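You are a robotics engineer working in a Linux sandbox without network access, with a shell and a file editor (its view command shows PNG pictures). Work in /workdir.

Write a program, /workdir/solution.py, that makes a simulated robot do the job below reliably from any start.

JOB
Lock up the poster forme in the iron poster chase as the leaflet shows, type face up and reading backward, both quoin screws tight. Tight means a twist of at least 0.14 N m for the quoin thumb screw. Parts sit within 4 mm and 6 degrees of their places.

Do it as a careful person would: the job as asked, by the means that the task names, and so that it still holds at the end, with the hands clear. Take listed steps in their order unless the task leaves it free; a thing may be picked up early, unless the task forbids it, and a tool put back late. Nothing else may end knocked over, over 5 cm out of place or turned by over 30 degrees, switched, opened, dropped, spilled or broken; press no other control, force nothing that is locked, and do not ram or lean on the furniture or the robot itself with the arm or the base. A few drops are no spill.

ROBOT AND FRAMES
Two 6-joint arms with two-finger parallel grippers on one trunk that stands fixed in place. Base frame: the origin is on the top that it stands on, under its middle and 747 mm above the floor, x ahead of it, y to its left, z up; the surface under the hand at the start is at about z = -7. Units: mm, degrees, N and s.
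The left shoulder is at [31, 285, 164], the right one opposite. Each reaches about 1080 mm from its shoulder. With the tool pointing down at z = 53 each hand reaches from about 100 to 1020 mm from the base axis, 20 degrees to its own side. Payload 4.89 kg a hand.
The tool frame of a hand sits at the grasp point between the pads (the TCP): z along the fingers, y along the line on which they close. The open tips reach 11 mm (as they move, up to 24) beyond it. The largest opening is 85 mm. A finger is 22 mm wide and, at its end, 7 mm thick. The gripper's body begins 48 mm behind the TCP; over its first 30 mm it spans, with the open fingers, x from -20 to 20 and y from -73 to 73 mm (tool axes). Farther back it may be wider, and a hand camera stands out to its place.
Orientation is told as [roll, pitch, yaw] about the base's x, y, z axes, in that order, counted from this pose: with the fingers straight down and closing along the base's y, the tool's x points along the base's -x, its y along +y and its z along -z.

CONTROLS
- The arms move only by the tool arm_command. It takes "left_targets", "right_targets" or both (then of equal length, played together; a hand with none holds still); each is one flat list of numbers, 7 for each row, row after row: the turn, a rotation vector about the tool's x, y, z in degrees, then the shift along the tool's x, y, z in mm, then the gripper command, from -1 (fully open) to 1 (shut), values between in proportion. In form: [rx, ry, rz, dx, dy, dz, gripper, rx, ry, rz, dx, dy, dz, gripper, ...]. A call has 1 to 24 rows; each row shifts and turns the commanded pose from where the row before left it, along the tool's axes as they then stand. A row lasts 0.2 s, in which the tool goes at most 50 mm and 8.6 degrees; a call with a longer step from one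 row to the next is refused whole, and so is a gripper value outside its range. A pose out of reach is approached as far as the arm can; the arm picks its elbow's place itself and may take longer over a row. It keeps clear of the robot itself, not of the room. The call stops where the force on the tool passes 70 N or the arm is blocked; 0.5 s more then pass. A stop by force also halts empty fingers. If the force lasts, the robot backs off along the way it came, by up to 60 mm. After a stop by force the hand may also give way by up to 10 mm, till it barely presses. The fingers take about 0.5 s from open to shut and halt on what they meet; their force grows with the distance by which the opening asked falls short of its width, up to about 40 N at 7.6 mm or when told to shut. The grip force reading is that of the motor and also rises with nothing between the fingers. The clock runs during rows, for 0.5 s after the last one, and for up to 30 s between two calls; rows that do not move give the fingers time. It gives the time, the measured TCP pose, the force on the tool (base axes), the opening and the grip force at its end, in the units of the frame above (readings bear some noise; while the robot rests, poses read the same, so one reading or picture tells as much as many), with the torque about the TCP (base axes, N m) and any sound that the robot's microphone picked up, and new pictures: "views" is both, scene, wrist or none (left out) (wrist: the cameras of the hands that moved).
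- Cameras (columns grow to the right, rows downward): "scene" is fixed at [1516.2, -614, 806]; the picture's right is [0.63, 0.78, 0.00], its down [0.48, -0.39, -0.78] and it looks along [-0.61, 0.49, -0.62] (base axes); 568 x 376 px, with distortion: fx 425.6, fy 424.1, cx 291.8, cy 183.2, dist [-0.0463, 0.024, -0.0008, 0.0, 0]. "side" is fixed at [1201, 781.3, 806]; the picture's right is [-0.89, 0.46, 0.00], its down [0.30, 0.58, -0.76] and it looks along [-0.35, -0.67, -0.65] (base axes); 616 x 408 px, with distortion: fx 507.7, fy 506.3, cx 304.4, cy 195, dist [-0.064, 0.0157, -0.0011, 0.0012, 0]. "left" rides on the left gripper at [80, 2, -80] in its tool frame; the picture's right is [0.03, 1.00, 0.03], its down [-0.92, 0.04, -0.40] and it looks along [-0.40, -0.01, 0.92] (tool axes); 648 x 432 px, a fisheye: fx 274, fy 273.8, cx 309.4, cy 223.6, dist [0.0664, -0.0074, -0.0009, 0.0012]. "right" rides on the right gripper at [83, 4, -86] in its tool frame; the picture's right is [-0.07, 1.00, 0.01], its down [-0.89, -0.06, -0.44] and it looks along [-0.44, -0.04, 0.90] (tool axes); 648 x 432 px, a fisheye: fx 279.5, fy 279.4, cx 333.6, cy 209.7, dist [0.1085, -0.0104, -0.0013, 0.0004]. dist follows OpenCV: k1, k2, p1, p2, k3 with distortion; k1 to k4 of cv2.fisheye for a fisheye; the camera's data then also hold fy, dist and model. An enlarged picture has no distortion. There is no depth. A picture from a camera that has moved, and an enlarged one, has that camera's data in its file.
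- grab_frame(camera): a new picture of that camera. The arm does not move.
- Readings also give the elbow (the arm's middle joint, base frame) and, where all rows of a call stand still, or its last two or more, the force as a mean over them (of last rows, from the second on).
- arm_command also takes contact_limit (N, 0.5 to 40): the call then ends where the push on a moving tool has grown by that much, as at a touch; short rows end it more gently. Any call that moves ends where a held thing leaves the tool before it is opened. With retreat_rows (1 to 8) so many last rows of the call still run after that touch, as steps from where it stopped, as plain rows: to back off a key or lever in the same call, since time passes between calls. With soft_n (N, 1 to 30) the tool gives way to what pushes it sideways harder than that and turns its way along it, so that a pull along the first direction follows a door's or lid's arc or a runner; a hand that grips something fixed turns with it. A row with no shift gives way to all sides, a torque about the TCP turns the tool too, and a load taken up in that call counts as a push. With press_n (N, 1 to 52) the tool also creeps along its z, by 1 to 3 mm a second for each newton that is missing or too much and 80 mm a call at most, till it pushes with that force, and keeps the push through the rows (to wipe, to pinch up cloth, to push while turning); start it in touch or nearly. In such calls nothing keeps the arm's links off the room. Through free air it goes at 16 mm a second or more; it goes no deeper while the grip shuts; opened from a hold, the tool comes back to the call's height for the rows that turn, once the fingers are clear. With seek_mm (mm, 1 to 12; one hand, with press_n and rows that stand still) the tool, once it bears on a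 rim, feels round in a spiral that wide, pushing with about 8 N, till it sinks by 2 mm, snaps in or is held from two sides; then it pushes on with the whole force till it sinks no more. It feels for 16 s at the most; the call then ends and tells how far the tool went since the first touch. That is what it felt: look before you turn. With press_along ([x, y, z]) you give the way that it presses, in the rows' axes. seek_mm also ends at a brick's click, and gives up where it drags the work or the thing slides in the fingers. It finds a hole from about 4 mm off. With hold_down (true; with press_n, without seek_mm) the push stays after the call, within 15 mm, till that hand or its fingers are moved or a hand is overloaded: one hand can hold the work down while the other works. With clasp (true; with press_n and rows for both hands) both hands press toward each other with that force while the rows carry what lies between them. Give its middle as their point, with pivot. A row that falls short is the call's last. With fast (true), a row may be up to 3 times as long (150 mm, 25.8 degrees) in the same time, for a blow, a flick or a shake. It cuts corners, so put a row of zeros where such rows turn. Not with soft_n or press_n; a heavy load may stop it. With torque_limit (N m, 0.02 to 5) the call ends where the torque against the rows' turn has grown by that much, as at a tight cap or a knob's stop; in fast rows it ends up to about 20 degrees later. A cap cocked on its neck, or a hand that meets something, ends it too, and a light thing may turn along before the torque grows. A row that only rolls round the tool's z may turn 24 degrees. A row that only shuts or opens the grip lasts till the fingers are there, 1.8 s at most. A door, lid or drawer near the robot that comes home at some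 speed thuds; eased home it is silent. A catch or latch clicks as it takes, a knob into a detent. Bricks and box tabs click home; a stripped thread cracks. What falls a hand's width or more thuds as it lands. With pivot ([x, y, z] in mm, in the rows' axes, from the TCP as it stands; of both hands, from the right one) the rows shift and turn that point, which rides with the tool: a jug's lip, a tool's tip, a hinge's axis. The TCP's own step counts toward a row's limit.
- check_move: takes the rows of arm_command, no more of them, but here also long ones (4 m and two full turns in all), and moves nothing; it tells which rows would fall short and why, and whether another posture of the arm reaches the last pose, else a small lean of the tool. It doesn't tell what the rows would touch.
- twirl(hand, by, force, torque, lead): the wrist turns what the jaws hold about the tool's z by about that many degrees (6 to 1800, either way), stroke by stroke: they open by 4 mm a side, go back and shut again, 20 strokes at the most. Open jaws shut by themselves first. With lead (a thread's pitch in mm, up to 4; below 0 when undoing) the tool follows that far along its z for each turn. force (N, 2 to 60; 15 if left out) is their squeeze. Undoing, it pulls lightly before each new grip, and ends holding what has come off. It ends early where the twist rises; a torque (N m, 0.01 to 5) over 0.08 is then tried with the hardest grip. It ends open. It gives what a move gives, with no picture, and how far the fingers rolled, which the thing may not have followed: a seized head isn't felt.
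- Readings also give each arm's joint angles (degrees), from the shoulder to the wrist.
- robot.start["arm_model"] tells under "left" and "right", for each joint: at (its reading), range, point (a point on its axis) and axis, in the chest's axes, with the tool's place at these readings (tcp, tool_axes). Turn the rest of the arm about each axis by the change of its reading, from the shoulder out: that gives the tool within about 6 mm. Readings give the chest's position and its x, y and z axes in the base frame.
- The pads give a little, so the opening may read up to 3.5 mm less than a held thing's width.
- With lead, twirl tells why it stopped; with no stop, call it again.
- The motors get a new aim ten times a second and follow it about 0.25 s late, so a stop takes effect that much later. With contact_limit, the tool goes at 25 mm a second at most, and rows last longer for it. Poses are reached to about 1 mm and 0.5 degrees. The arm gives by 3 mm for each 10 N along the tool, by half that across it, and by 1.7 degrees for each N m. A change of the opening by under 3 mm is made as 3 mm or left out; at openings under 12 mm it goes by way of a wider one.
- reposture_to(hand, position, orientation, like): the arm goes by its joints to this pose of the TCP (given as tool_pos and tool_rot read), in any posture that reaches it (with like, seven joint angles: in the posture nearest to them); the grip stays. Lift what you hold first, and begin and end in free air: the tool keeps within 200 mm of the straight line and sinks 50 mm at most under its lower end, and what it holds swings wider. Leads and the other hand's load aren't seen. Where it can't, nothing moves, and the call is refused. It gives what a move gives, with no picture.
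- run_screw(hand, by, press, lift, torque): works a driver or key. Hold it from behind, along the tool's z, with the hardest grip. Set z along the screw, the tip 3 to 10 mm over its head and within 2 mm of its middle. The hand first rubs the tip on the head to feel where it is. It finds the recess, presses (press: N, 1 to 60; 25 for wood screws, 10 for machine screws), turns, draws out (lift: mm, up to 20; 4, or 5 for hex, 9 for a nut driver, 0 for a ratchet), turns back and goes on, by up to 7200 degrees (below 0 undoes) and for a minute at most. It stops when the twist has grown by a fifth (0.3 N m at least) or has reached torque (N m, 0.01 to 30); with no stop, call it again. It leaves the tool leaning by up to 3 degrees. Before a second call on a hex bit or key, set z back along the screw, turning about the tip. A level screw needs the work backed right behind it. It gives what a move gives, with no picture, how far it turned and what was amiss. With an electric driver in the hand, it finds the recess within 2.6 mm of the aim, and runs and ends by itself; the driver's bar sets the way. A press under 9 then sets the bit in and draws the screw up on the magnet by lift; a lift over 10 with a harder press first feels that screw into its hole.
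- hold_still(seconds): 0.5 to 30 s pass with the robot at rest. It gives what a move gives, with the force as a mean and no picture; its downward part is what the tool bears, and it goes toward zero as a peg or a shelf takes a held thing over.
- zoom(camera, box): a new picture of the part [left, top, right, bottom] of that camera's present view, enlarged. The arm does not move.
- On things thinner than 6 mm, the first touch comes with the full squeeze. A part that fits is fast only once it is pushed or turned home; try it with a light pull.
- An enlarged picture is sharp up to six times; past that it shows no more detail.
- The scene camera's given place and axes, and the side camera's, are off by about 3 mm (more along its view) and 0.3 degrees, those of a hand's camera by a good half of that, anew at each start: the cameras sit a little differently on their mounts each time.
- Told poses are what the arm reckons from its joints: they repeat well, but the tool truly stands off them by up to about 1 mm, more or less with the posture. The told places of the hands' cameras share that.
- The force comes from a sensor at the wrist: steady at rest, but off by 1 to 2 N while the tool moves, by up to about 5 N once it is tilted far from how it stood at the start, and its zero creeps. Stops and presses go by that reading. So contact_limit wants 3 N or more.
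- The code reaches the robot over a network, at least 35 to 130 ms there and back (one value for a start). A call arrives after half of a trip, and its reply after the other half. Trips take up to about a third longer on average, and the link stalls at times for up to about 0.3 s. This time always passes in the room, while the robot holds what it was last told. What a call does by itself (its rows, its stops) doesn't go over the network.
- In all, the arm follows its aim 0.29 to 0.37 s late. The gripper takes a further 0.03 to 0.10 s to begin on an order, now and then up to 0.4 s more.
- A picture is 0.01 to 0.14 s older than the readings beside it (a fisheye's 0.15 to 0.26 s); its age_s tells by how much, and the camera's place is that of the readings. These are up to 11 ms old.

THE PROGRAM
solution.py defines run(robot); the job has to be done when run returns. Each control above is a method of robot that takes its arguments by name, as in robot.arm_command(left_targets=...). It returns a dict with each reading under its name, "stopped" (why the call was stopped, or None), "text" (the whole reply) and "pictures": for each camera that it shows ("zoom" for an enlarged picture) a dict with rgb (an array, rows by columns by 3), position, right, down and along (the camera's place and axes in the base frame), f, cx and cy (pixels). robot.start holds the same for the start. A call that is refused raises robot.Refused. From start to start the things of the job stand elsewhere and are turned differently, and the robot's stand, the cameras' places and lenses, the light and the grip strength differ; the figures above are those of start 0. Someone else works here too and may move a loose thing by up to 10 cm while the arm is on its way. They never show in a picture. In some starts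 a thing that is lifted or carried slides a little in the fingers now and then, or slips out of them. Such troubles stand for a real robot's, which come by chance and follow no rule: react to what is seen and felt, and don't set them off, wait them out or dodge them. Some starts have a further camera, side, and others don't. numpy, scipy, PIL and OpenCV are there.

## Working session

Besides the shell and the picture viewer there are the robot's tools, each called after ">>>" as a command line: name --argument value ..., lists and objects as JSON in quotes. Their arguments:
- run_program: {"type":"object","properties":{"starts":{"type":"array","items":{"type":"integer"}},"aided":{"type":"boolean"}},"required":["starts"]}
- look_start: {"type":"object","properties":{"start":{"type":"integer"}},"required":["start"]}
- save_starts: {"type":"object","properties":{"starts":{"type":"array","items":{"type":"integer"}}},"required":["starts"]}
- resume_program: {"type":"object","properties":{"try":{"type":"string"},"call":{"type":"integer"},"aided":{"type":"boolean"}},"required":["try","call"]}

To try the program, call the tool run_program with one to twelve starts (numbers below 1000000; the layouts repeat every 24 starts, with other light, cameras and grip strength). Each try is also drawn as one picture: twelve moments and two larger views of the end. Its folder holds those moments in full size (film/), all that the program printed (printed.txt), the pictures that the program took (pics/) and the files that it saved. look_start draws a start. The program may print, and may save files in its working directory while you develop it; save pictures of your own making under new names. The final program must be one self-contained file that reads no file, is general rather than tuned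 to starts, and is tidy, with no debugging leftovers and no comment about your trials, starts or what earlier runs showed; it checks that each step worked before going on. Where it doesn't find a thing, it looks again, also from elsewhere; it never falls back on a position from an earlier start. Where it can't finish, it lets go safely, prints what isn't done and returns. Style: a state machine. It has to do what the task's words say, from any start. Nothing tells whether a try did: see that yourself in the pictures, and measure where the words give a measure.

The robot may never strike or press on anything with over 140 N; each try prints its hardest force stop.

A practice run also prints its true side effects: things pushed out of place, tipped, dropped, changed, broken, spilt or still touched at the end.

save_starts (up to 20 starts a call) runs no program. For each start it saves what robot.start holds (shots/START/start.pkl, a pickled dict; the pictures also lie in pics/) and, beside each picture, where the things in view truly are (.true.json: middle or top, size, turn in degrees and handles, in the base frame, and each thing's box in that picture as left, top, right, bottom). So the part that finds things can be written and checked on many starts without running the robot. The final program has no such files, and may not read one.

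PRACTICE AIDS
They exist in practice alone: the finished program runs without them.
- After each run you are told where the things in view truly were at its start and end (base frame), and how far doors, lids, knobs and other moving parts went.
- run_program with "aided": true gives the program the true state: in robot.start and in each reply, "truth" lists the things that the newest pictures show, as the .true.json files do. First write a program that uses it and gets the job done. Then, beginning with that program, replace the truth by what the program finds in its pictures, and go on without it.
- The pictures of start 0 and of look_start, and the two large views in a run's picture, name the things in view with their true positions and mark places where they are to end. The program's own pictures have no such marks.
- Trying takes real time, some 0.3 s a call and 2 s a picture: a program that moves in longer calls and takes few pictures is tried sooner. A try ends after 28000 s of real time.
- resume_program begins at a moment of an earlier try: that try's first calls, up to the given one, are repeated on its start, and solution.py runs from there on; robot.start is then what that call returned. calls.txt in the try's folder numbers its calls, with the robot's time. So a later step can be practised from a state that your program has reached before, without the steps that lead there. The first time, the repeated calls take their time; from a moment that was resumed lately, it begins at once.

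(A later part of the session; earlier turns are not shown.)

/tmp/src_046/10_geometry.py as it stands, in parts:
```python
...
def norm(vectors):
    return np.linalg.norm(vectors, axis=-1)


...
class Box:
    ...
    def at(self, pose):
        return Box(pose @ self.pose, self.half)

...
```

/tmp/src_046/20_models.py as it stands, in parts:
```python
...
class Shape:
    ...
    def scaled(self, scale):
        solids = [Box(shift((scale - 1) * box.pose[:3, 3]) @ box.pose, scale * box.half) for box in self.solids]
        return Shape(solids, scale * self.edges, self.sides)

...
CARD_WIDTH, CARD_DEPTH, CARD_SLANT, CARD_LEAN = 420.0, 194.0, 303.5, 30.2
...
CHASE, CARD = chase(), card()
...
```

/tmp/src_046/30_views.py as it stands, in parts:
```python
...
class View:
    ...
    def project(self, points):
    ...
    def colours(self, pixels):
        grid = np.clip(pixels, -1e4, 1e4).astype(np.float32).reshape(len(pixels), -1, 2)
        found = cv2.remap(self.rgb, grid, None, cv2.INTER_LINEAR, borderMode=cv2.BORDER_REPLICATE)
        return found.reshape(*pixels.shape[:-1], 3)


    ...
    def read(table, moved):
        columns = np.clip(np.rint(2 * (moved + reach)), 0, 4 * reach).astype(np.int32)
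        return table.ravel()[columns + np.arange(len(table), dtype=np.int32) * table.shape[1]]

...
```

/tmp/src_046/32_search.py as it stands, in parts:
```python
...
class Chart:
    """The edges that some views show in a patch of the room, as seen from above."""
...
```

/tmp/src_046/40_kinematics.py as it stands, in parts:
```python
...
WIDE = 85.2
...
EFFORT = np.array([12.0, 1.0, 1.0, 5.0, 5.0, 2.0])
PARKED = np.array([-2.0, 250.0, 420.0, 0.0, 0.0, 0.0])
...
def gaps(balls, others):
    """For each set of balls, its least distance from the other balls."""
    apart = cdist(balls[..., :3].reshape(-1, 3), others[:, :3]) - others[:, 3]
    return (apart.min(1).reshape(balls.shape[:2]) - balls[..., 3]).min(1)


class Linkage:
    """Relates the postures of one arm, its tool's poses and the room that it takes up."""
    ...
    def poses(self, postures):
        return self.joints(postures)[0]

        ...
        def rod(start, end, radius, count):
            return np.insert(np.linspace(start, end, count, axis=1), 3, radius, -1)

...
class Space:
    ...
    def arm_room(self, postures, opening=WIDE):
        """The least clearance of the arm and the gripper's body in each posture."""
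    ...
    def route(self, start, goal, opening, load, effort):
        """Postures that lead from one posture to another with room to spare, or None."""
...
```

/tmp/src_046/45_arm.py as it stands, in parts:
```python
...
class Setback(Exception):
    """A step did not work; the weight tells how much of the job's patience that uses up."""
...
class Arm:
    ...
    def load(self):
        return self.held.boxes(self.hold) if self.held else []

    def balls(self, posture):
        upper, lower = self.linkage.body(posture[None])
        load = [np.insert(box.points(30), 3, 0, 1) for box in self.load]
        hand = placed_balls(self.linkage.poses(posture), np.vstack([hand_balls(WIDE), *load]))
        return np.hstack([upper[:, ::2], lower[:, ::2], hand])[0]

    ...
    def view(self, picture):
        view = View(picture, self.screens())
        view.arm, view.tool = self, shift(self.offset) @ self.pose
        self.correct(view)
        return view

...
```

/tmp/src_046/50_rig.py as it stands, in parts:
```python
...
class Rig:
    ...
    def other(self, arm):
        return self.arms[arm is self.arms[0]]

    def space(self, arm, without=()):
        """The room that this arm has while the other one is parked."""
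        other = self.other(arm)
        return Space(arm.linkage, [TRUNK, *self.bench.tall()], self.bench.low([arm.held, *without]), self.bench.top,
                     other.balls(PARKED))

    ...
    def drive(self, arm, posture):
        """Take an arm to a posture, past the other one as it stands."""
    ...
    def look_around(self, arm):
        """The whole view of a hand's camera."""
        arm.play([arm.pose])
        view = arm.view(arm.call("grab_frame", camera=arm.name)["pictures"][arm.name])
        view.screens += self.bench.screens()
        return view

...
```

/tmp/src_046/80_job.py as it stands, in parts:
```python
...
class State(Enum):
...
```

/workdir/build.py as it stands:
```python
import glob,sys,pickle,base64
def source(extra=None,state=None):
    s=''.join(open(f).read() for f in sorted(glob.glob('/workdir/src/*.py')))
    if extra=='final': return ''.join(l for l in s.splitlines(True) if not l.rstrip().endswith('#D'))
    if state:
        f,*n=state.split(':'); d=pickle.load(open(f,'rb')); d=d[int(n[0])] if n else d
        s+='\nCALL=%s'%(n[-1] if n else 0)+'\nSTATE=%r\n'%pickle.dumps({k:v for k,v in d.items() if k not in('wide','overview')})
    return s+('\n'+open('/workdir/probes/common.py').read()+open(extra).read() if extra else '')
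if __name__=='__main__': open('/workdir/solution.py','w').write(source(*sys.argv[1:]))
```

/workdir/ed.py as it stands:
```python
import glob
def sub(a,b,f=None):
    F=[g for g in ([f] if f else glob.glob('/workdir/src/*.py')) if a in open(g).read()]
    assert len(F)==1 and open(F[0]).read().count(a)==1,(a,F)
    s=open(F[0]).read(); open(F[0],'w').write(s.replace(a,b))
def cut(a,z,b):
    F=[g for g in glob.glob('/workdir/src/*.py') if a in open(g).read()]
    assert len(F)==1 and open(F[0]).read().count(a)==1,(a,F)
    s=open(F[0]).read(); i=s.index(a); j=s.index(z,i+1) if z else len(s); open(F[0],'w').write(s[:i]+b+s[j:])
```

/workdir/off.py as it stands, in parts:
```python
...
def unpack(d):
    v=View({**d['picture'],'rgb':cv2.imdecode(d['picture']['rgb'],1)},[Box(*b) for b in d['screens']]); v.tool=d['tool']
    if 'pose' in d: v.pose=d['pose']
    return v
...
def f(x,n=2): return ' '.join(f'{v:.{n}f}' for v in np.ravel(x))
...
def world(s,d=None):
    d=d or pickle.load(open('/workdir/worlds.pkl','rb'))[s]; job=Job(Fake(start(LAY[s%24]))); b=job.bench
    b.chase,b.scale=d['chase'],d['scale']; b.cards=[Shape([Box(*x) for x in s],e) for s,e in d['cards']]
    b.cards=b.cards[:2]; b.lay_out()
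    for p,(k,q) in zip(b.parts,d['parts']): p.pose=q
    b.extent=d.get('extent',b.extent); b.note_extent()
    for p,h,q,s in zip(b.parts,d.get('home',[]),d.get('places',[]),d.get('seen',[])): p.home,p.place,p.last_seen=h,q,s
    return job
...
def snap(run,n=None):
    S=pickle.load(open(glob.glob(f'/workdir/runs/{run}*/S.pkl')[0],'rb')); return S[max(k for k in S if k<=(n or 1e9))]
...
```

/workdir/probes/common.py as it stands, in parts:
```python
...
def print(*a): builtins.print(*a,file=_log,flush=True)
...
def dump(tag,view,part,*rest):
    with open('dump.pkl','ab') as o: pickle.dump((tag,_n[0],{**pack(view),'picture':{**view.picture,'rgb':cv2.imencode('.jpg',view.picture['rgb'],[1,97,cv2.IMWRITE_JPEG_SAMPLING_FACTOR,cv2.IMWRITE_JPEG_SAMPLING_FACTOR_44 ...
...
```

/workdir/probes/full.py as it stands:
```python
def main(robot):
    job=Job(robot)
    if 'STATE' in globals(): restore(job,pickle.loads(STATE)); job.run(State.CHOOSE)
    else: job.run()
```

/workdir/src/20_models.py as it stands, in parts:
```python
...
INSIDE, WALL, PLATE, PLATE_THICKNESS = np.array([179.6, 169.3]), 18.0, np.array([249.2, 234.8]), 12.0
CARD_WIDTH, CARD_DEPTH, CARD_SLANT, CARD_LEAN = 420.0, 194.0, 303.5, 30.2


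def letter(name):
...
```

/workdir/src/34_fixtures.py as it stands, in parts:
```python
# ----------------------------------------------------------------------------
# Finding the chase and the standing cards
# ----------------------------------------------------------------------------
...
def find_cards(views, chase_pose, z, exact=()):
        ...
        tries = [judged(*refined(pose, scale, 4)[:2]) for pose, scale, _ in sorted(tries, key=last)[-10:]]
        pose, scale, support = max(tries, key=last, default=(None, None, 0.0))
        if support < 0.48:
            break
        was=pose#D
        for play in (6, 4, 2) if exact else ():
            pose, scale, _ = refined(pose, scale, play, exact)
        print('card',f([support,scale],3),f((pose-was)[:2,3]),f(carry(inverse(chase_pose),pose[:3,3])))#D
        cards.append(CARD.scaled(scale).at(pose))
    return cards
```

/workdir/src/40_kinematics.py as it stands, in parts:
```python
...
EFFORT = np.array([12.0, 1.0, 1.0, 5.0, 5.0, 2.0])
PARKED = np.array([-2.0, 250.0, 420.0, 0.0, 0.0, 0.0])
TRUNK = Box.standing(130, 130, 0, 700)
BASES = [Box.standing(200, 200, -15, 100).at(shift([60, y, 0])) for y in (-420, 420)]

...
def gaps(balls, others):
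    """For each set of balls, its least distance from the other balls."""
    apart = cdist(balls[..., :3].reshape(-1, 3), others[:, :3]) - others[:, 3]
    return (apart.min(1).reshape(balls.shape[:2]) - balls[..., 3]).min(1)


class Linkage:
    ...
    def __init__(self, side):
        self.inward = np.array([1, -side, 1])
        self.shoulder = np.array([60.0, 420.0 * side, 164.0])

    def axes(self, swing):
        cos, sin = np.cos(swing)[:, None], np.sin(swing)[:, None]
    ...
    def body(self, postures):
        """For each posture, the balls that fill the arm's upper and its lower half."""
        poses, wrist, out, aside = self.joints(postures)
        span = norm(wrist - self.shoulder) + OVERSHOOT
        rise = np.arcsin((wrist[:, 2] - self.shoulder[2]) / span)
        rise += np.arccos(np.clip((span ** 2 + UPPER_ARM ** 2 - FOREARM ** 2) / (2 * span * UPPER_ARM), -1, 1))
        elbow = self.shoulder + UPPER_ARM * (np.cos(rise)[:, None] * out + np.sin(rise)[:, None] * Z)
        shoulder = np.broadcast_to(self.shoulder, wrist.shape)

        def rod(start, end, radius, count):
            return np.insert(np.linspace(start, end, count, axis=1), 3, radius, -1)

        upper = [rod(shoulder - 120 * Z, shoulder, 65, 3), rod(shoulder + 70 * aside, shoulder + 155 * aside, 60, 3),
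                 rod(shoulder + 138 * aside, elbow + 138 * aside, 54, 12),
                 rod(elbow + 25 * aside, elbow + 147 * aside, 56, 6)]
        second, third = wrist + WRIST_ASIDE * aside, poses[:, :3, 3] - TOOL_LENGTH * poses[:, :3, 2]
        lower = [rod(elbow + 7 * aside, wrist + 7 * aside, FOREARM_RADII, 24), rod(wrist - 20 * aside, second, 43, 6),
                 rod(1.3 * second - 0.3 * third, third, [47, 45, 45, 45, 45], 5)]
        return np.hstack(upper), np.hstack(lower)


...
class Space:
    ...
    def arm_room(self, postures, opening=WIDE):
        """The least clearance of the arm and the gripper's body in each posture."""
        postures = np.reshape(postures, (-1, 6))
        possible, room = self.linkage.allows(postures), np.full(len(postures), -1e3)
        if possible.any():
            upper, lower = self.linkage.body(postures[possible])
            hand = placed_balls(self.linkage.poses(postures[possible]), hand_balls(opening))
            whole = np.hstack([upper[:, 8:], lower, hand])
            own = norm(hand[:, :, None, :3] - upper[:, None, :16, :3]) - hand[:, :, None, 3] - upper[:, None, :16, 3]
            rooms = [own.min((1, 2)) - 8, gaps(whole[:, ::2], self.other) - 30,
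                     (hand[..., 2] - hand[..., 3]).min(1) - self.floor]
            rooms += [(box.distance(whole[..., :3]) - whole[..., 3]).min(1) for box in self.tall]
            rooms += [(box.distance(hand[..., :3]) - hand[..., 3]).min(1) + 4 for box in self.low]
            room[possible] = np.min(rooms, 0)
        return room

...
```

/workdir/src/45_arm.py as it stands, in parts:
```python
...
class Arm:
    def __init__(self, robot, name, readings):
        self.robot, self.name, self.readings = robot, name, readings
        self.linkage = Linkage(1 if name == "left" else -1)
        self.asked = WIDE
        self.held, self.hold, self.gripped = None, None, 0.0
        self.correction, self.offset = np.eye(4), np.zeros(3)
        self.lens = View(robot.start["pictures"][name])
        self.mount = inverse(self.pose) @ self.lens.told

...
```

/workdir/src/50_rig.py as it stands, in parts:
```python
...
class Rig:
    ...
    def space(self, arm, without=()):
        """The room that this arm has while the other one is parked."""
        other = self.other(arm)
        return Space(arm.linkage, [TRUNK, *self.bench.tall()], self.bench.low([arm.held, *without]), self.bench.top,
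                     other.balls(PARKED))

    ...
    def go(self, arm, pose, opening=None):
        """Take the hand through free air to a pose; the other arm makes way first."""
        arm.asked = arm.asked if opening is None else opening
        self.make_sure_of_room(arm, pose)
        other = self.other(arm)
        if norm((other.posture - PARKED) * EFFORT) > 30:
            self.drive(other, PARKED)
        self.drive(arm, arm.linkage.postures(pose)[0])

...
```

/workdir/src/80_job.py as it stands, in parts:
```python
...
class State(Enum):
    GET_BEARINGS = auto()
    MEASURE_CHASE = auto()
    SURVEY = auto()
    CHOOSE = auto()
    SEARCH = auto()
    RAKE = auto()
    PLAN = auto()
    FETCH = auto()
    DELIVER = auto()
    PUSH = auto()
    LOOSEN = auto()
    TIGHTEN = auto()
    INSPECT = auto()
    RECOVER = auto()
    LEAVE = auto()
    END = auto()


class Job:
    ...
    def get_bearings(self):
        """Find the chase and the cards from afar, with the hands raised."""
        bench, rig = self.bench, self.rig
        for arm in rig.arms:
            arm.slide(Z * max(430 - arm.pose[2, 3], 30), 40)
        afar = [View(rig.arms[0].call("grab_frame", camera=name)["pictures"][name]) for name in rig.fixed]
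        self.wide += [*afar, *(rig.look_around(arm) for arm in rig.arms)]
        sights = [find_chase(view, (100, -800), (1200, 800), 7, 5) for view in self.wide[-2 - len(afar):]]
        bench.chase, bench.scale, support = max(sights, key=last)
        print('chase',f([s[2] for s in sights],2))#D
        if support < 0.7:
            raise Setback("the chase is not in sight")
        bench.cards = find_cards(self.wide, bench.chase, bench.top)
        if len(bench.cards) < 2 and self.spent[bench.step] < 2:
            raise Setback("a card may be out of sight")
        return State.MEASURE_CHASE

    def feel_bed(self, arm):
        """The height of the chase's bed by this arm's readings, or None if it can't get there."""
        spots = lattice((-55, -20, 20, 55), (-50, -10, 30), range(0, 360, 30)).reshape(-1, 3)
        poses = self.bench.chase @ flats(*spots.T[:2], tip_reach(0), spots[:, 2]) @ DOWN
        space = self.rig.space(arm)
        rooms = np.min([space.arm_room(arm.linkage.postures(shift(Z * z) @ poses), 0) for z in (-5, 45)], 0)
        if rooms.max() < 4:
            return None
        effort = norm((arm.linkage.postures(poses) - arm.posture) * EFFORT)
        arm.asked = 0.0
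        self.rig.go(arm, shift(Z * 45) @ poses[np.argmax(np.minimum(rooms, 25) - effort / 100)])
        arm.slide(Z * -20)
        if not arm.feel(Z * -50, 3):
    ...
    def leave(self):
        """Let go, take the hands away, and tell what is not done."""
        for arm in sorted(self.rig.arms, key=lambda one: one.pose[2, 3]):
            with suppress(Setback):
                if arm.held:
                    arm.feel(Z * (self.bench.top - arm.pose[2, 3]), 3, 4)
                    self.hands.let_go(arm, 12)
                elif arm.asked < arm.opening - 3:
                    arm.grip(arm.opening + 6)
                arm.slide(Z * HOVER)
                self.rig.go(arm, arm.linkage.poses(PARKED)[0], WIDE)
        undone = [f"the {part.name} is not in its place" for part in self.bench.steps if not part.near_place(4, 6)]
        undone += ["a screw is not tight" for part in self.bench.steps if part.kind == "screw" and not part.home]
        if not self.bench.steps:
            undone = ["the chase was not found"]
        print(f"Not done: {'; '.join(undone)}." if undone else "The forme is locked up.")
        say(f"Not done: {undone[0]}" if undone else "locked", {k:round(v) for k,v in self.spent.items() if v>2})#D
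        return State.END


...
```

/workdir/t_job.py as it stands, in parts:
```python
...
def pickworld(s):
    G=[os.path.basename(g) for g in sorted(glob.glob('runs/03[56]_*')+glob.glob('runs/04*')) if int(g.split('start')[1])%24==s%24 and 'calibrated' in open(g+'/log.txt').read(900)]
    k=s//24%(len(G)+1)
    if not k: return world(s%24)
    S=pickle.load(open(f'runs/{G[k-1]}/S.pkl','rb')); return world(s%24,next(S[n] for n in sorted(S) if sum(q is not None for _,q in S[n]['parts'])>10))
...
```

View /workdir/v/a.png

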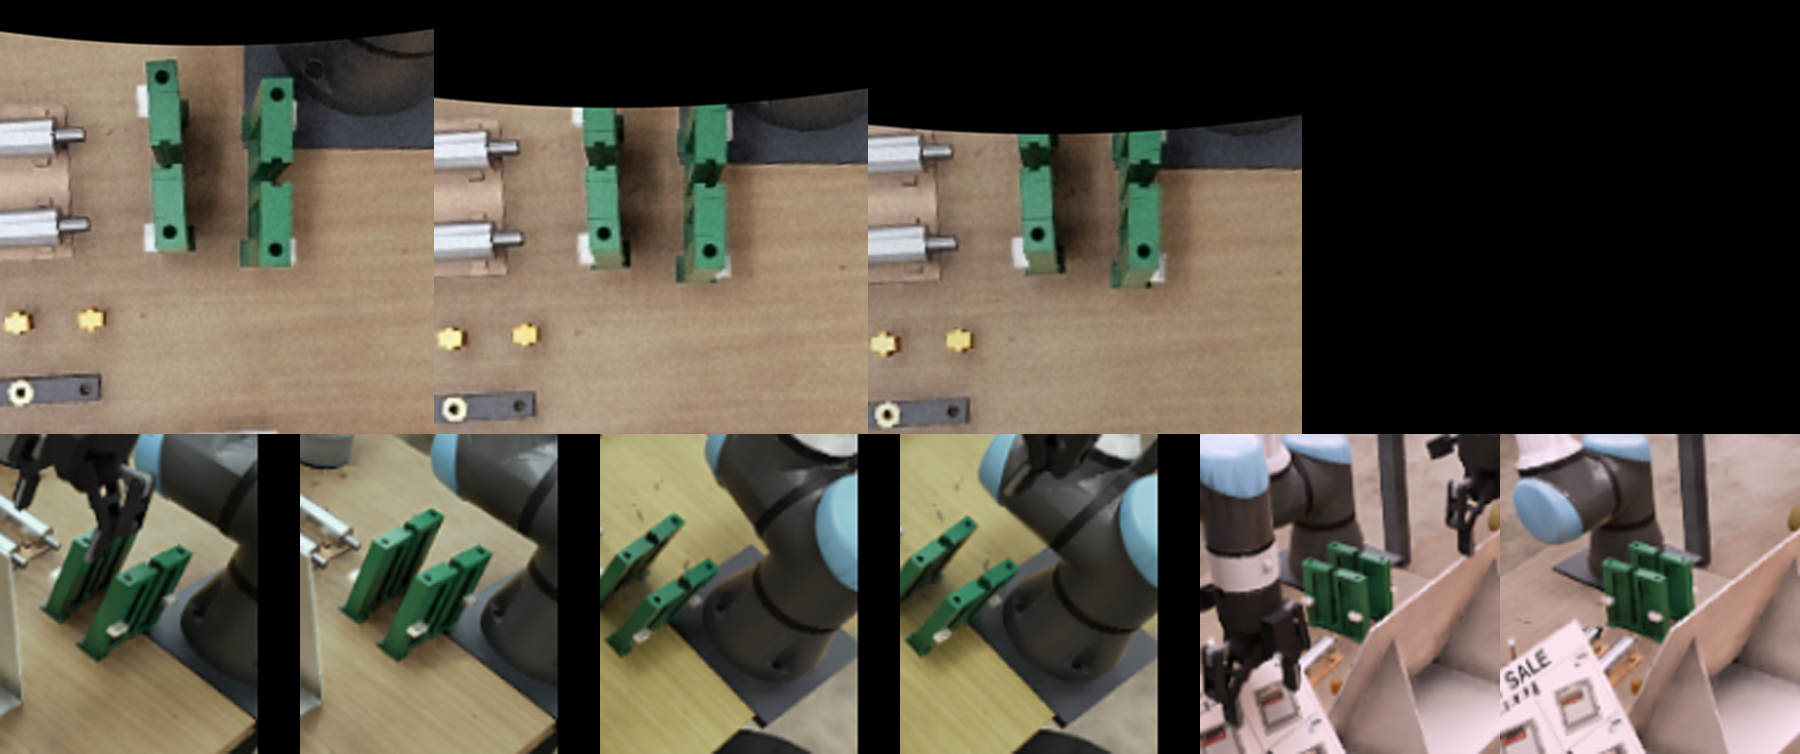

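```bash
cd /workdir && grep -n "PARKED" -r src; cat > e.py <<'E'
from ed import *
sub('''    return (apart.min(1).reshape(balls.shape[:2]) - balls[..., 3]).min(1)''',
    '''    return (apart.min(1, initial=1e3).reshape(balls.shape[:2]) - balls[..., 3]).min(1)''')
sub('''        self.shoulder = np.array([60.0, 420.0 * side, 164.0])
''','''        self.shoulder = np.array([60.0, 420.0 * side, 164.0])
        self.beside = np.empty((0, 4))  # balls on the tops of the things that stand by the shoulder
''')
sub('''        upper = [rod(shoulder - 120 * Z, shoulder, 65, 3), rod(shoulder + 70 * aside, shoulder + 155 * aside, 60, 3),
                 rod(shoulder + 138 * aside, elbow + 138 * aside, 54, 12),
                 rod(elbow + 25 * aside, elbow + 147 * aside, 56, 6)]
''','''        heel = 1.1 * shoulder - 0.1 * elbow + 138 * aside
        upper = [rod(shoulder - 120 * Z, shoulder, 65, 3), rod(shoulder + 70 * aside, shoulder + 155 * aside, 60, 3),
                 rod(shoulder + 138 * aside, elbow + 138 * aside, 54, 12),
                 rod(elbow + 25 * aside, elbow + 147 * aside, 56, 6), rod(heel, heel, 66, 1)]
''')
sub('''                     (hand[..., 2] - hand[..., 3]).min(1) - self.floor]''',
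    '''                     gaps(upper[:, 3:], self.linkage.beside), (hand[..., 2] - hand[..., 3]).min(1) - self.floor]''')
sub('''PARKED = np.array([-2.0, 250.0, 420.0, 0.0, 0.0, 0.0])
''','''PARKED = np.array([-2.0, 250.0, 420.0, 0.0, 0.0, 0.0])
LOOKING_BACK = np.array([10.0, 220.0, 430.0, -22.0, 0.0, 0.0])
''')
sub('''        self.asked = WIDE
        self.held,''','''        self.asked, self.parked = WIDE, PARKED
        self.held,''')
sub("other.balls(PARKED))","other.balls(other.parked))")
sub('''        if norm((other.posture - PARKED) * EFFORT) > 30:
            self.drive(other, PARKED)''','''        if norm((other.posture - other.parked) * EFFORT) > 30:
            self.drive(other, other.parked)''')
sub("arm.linkage.poses(PARKED)[0]","arm.linkage.poses(arm.parked)[0]")
sub("CARD_WIDTH, CARD_DEPTH, CARD_SLANT, CARD_LEAN = 420.0, 194.0, 303.5, 30.2\n","CARD_WIDTH, CARD_DEPTH, CARD_SLANT, CARD_LEAN = 420.0, 194.0, 303.5, 30.2\nFRAME_HEIGHT = 115.0\n")
sub("# Finding the chase and the standing cards","# Finding the chase and the tall things round it")
sub('''        cards.append(CARD.scaled(scale).at(pose))
    return cards
''','''        cards.append(CARD.scaled(scale).at(pose))
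    return cards


def find_frames(view, shoulder, z):
    """Points on the tops of the etching press's green frames, as far as they stand just ahead of a shoulder."""
    points = Chart([view], shoulder + [40, -240, 0], shoulder + 240, 2).points(z)
    red, green, blue = np.moveaxis(np.log(cv2.blur(view.colours(view.project(points)), (3, 3)) + 20), -1, 0)
    tops = cv2.morphologyEx(np.uint8((green > red + 0.25) & (green > blue + 0.02)), cv2.MORPH_OPEN, np.ones((4, 4)))
    points = points[::2, ::2][tops[::2, ::2] > 0]
    return points[norm(points - shoulder) < 240]
''')
sub('''    MEASURE_CHASE = auto()
''','''    LOOK_BACK = auto()
    MEASURE_CHASE = auto()
''')
sub('''            raise Setback("a card may be out of sight")
        return State.MEASURE_CHASE
''','''            raise Setback("a card may be out of sight")
        return State.LOOK_BACK

    def look_back(self):
        """See what stands by each shoulder, and have the arm wait where it is clear of that."""
        bench, rig = self.bench, self.rig
        for arm in rig.arms:
            rig.drive(arm, LOOKING_BACK)
            tops = find_frames(rig.look_around(arm), arm.linkage.shoulder, bench.top + bench.scale * FRAME_HEIGHT)
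            arm.linkage.beside = np.insert(tops, 3, 2, 1)
            postures = np.array([[swing, *PARKED[1:]] for swing in np.arange(PARKED[0], LOOKING_BACK[0] + 1)])
            arm.parked = postures[np.minimum(rig.space(arm).arm_room(postures), 20).argmax()]
            print('beside',arm.name,len(tops),arm.parked[0])#D
        return State.MEASURE_CHASE
''')
E
python e.py; grep -n "def restore" -B22 -A16 probes/*.py build.py | cut -c1-260 | head -70; cat > t.py <<'E'
from off import *
B={}
for s in [279,255,111,264,276,273,274,285]:
    out,ch,sc=pickle.load(open(f'runs/047_start{s}/fr.pkl','rb'))
    t=[find_frames(unpack(out[n,0]),Linkage(k).shoulder,ch[2,3]+103*sc) for n,k in (('left',1),('right',-1))]
    B[s]=np.insert(t[0],3,2,1); print(s,[len(x) for x in t])
pickle.dump({15:B[279],0:B[264]},open('beside.pkl','wb'))
for s,run in ((255,'045_start255'),(264,'045_start264'),(272,'045_start272')):
    job=world(s,snap(run,100))
    job.rig.arms[1].linkage.beside=B.get(s,np.empty((0,4)))
    for l in open(f'runs/{run}/calls2.txt'):
        w=l.split()
        if len(w)>8 and w[6]=='P':
            a=job.rig.arms[w[1]=='left']; sp=job.rig.space(a); sp.low=[]; r=sp.arm_room(np.array(w[7:13],float))[0]
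            if (r<2 and w[8] not in ('249','250','251')) or 'leant' in l: print(s,w[0],w[1],w[7:13],round(r,1),'leant' in l)
E
python t.py | cut -c1-150 | head -60
```

```text
src/80_job.py:393:                self.rig.go(arm, arm.linkage.poses(PARKED)[0], WIDE)
src/50_rig.py:28:                     other.balls(PARKED))
src/50_rig.py:39:        if norm((other.posture - PARKED) * EFFORT) > 30:
src/50_rig.py:40:            self.drive(other, PARKED)
src/40_kinematics.py:13:PARKED = np.array([-2.0, 250.0, 420.0, 0.0, 0.0, 0.0])
probes/common.py-1-import pickle,time
probes/common.py-2-def pack(v): return dict(picture={**v.picture,'rgb':cv2.imencode('.png',v.picture['rgb'])[1]},tool=v.tool,pose=v.pose,screens=[(b.pose,b.half) for b in v.screens])
probes/common.py-3-def f(x,n=1): return ' '.join(f'{v:.{n}f}' for v in np.ravel(x))
probes/common.py-4-def snapshot(job):
probes/common.py-5-    b=job.bench
probes/common.py-6-    return dict(chase=b.chase,scale=b.scale,cards=[([(x.pose,x.half) for x in c.solids],c.edges) for c in b.cards],parts=[(p.kind,p.pose) for p in b.parts],arms=[(a.correction,a.offset) for a in job.rig.arms],home=[p.home for p in b.parts],e
probes/common.py:7:def restore(job,d):
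probes/common.py-8-    b=job.bench; b.chase,b.scale=d['chase'],d['scale']; b.cards=[Shape([Box(*x) for x in s],e) for s,e in d['cards']]
probes/common.py-9-    b.cards=b.cards[:2]; b.lay_out()
probes/common.py-10-    for p,(k,q) in zip(b.parts,d['parts']): p.pose=q
probes/common.py-11-    b.extent=d.get('extent',b.extent); b.note_extent()
probes/common.py-12-    for p,h,q,s in zip(b.parts,d.get('home',[]),d.get('places',[]),d.get('seen',[])): p.home,p.place,p.last_seen=h,q,s
probes/common.py-13-    for a,(c,o) in zip(job.rig.arms,d['arms']): a.correction,a.offset=c,o
probes/common.py-14-import builtins,traceback
probes/common.py-15-_log=open('log.txt','w') if __name__!='solution' else None
probes/common.py-16-def print(*a): builtins.print(*a,file=_log,flush=True)
probes/common.py-17-say=builtins.print
probes/common.py-18-def run(robot):
probes/common.py-19-    try: main(robot)
probes/common.py-20-    except Exception as e:
probes/common.py-21-        print(traceback.format_exc()); say('EXC',repr(e)[:150])
probes/common.py-22-if 'STATE' in globals():
probes/common.py-23-    _init=Job.__init__
279 [253, 0]
255 [264, 0]
111 [283, 0]
264 [149, 0]
276 [252, 0]
273 [0, 0]
274 [193, 0]
285 [428, 0]
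255 260 left ['-10', '684', '64', '0', '0', '-31'] 10.2 True
255 485 left ['-2', '248', '419', '0', '0', '0'] -10.5 False
255 586 left ['-2', '247', '419', '0', '0', '0'] -10.6 False
264 116 right ['17', '696', '54', '-8', '1', '-170'] -1000.0 False
264 117 right ['17', '696', '30', '-8', '1', '-170'] -1000.0 False
264 119 right ['17', '683', '30', '-8', '1', '-170'] -1000.0 False
264 120 right ['17', '683', '70', '-8', '1', '-170'] -1000.0 False
264 121 right ['17', '683', '70', '-8', '1', '-170'] -1000.0 False
264 122 right ['17', '683', '70', '-8', '1', '-170'] -1000.0 False
264 667 left ['12', '736', '27', '-30', '6', '170'] -1000.0 False
264 668 left ['12', '730', '27', '-30', '6', '170'] -1000.0 False
264 669 left ['12', '730', '68', '-29', '6', '170'] -1000.0 False
264 1081 left ['-22', '417', '67', '11', '41', '52'] 16.4 True
264 1250 left ['23', '744', '258', '0', '-0', '-98'] -1000.0 False
272 176 right ['10', '752', '191', '8', '1', '-170'] -1000.0 False
272 177 right ['10', '751', '191', '8', '1', '-170'] -1000.0 False
272 267 right ['-23', '750', '26', '-47', '41', '31'] -1.4 True
272 268 right ['-23', '752', '22', '-47', '41', '31'] -5.7 True
272 269 right ['-23', '750', '20', '-47', '41', '32'] -4.1 True
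272 270 right ['-23', '750', '60', '-47', '41', '32'] 12.3 True
272 641 left ['5', '724', '119', '22', '4', '-170'] -1000.0 False
272 642 left ['5', '724', '119', '22', '4', '-170'] -1000.0 False
272 644 left ['5', '719', '130', '24', '3', '-170'] -1000.0 False
272 645 left ['6', '719', '129', '24', '3', '-170'] -1000.0 False
272 646 left ['6', '721', '128', '24', '3', '-170'] -1000.0 False
272 647 left ['6', '721', '129', '24', '3', '-170'] -1000.0 False
272 649 left ['5', '721', '89', '24', '3', '-170'] -1000.0 False
272 653 left ['5', '716', '186', '8', '1', '-170'] -1000.0 False
272 654 left ['5', '716', '186', '8', '1', '-170'] -1000.0 False
272 656 left ['5', '770', '194', '8', '2', '-5'] -1000.0 False
272 657 left ['5', '770', '194', '8', '2', '-5'] -1000.0 False
```

```bash
cd /workdir && cat > e.py <<'E'
from ed import *
sub("points[::2, ::2][tops[::2, ::2] > 0]","points[::3, ::3][tops[::3, ::3] > 0]")
sub("np.insert(tops, 3, 2, 1)","np.insert(tops, 3, 3, 1)")
s=open('probes/common.py').read()
s=s.replace("home=[p.home for p in b.parts],","beside=[(a.linkage.beside,a.parked) for a in job.rig.arms],home=[p.home for p in b.parts],")
s=s.replace("    for a,(c,o) in zip(job.rig.arms,d['arms']): a.correction,a.offset=c,o\n","    for a,(c,o) in zip(job.rig.arms,d['arms']): a.correction,a.offset=c,o\n    for a,(c,o) in zip(job.rig.arms,d.get('beside',[])): a.linkage.beside,a.parked=c,o\n")
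open('probes/common.py','w').write(s)
s=open('off.py').read()
s=s.replace("p.home,p.place,p.last_seen=h,q,s\n    return job","p.home,p.place,p.last_seen=h,q,s_\n    B=pickle.load(open('/workdir/beside.pkl','rb')); a=job.rig.arms[1]; a.linkage.beside=B.get(s%24,a.linkage.beside)\n    if s%24==15: a.parked=PARKED+[12,0,0,0,0,0]\n    for a,(c,o) in zip(job.rig.arms,d.get('beside',[])): a.linkage.beside,a.parked=c,o\n    return job").replace("for p,h,q,s in zip(b.parts,d.get('home'","for p,h,q,s_ in zip(b.parts,d.get('home'")
open('off.py','w').write(s)
s=open('t_job.py').read().replace("glob.glob('runs/04*')","glob.glob('runs/04[0-6]*')").replace(".read(900)",".read(1200)"); open('t_job.py','w').write(s)
E
python e.py; sed -i 's/np.insert(t\[0\],3,2,1)/np.insert(t[0],3,3,1)/' t.py; python t.py | head -8; export OMP_NUM_THREADS=1 OPENBLAS_NUM_THREADS=1; timeout 560 python t_job.py 15 0 39 24 63 48 87 111 135 159
```

```text
279 [117, 0]
255 [123, 0]
111 [125, 0]
264 [63, 0]
276 [112, 0]
273 [0, 0]
274 [84, 0]
285 [193, 0]
15 ok 16 si:r~_
39 ok 16 si:r~_
0 ok 73 be:lb si:lb si:r_ si:r (I46) (R43) (R55) (P98) (P13)_ I:r_ ru:l_ P:lb E:r_ be:l~_ si:r_ qu:l_ sc:l_
63 ok 16 si:r~_
24 ok 128 be:lb si:lb si:r_ si:r (I44) (R53) (R52) (P87)_ I:r~_ R:r_ si:r (P55)_ P:r_ qu:l~_ (be12) E:r_ be:l~_
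87 ok 15 si:r~_
48 ok 99 be:lb qu:r (I117) (R11) (P90) (P39) (P8)_ si:lb si:r_ si:r (R34) (R43)_ ru:l_ si:r (P54)_ I:r_ R:r_ P:lb ru:lb (be25) E:r_ be:l_ si:r_ qu:l_
111 ok 19 P:r_ S:r_ si:r~_
135 ok 16 si:r~_
159 ok 15 si:r~_
```

```bash
cd /workdir && export OMP_NUM_THREADS=1 OPENBLAS_NUM_THREADS=1; cat > t.py <<'E'
from off import *
for s,run in ((255,'045_start255'),(264,'045_start264')):
    job=world(s,snap(run,100)); a=job.rig.arms[1]; sp=job.rig.space(a); print('parked',sp.arm_room(a.parked))
    G={tuple(w[7:13]) for w in map(str.split,open(f'runs/{run}/calls2.txt')) if len(w)>8 and w[6]=='P' and w[1]=='left' and float(w[7])<-3 and float(w[9])>55}
    for g in sorted(G)[:14]:
        g=np.array(g,float); t=time.time()
        for e in (1,2,3):
            r=sp.route(a.parked,g,60,[],e)
            if r is not None: break
        print(s,g,e,r is not None and f([sp.arm_room(g)[0],sp.arm_room(r).min()],0),f(time.time()-t,1))
E
python t.py; rm -rf /tmp/src_048; cp -r src /tmp/src_048; python build.py probes/full.py
```

```text
parked [14.5]
255 [-10. 684.  64.   0.   0. -31.] 1 7 7 0.0
255 [-10. 684.  65.   0.   0. -31.] 1 7 7 0.0
255 [-10. 685.  64.   0.   0. -32.] 1 7 7 0.0
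255 [ -4. 518.  77. -15.  -1.   4.] 1 13 13 0.2
255 [ -4. 519.  78. -15.  -1.   4.] 1 13 13 0.4
255 [ -4. 520.  70. -15.  -1.   4.] 1 13 13 0.6
255 [ -4. 584. 338.   0.   0. -11.] 1 13 13 0.0
255 [ -8. 529.  78. -12.  -9.  37.] 1 4 4 0.1
255 [ -8. 529.  79. -12.  -9.  37.] 1 4 4 0.1
255 [ -8. 530.  70. -12.  -9.  37.] 1 5 5 0.1
255 [ -8. 532.  77. -12.  -9.  37.] 1 5 5 0.1
255 [ -8. 532.  78. -12.  -9.  37.] 1 4 4 0.2
255 [ -8. 533.  70. -12.  -9.  37.] 1 5 5 0.1
parked [33.6]
264 [-12. 639. 100.  -4.  41.  46.] 1 37 34 0.1
264 [-18. 556.  74. -14.  -5.  18.] 1 24 24 0.9
264 [-18. 557.  68. -14.  -5.  18.] 1 24 24 0.5
264 [-18. 557.  74. -14.  -5.  18.] 1 24 21 0.4
264 [-22. 416. 106.  11.  41.  52.] 1 16 16 0.4
264 [-22. 417.  66.  11.  41.  52.] 2 16 16 1.4
264 [-22. 417.  67.  11.  41.  52.] 1 16 15 0.8
264 [ -25.  401.   64.   17.   50. -131.] 1 11 11 0.3
264 [ -25.  403.   66.   16.   50. -129.] 1 11 11 0.4
264 [ -25.  403.   66.   16.   50. -130.] 1 11 11 0.3
264 [ -4. 649.  69. -10.  39. 107.] 1 44 34 0.3
264 [ -4. 649.  71. -10.  38. 106.] 1 47 28 0.2
264 [ -4. 649.  71. -10.  39. 107.] 1 45 25 0.1
264 [ -4. 649.  72. -10.  38. 106.] 1 47 34 0.1
```

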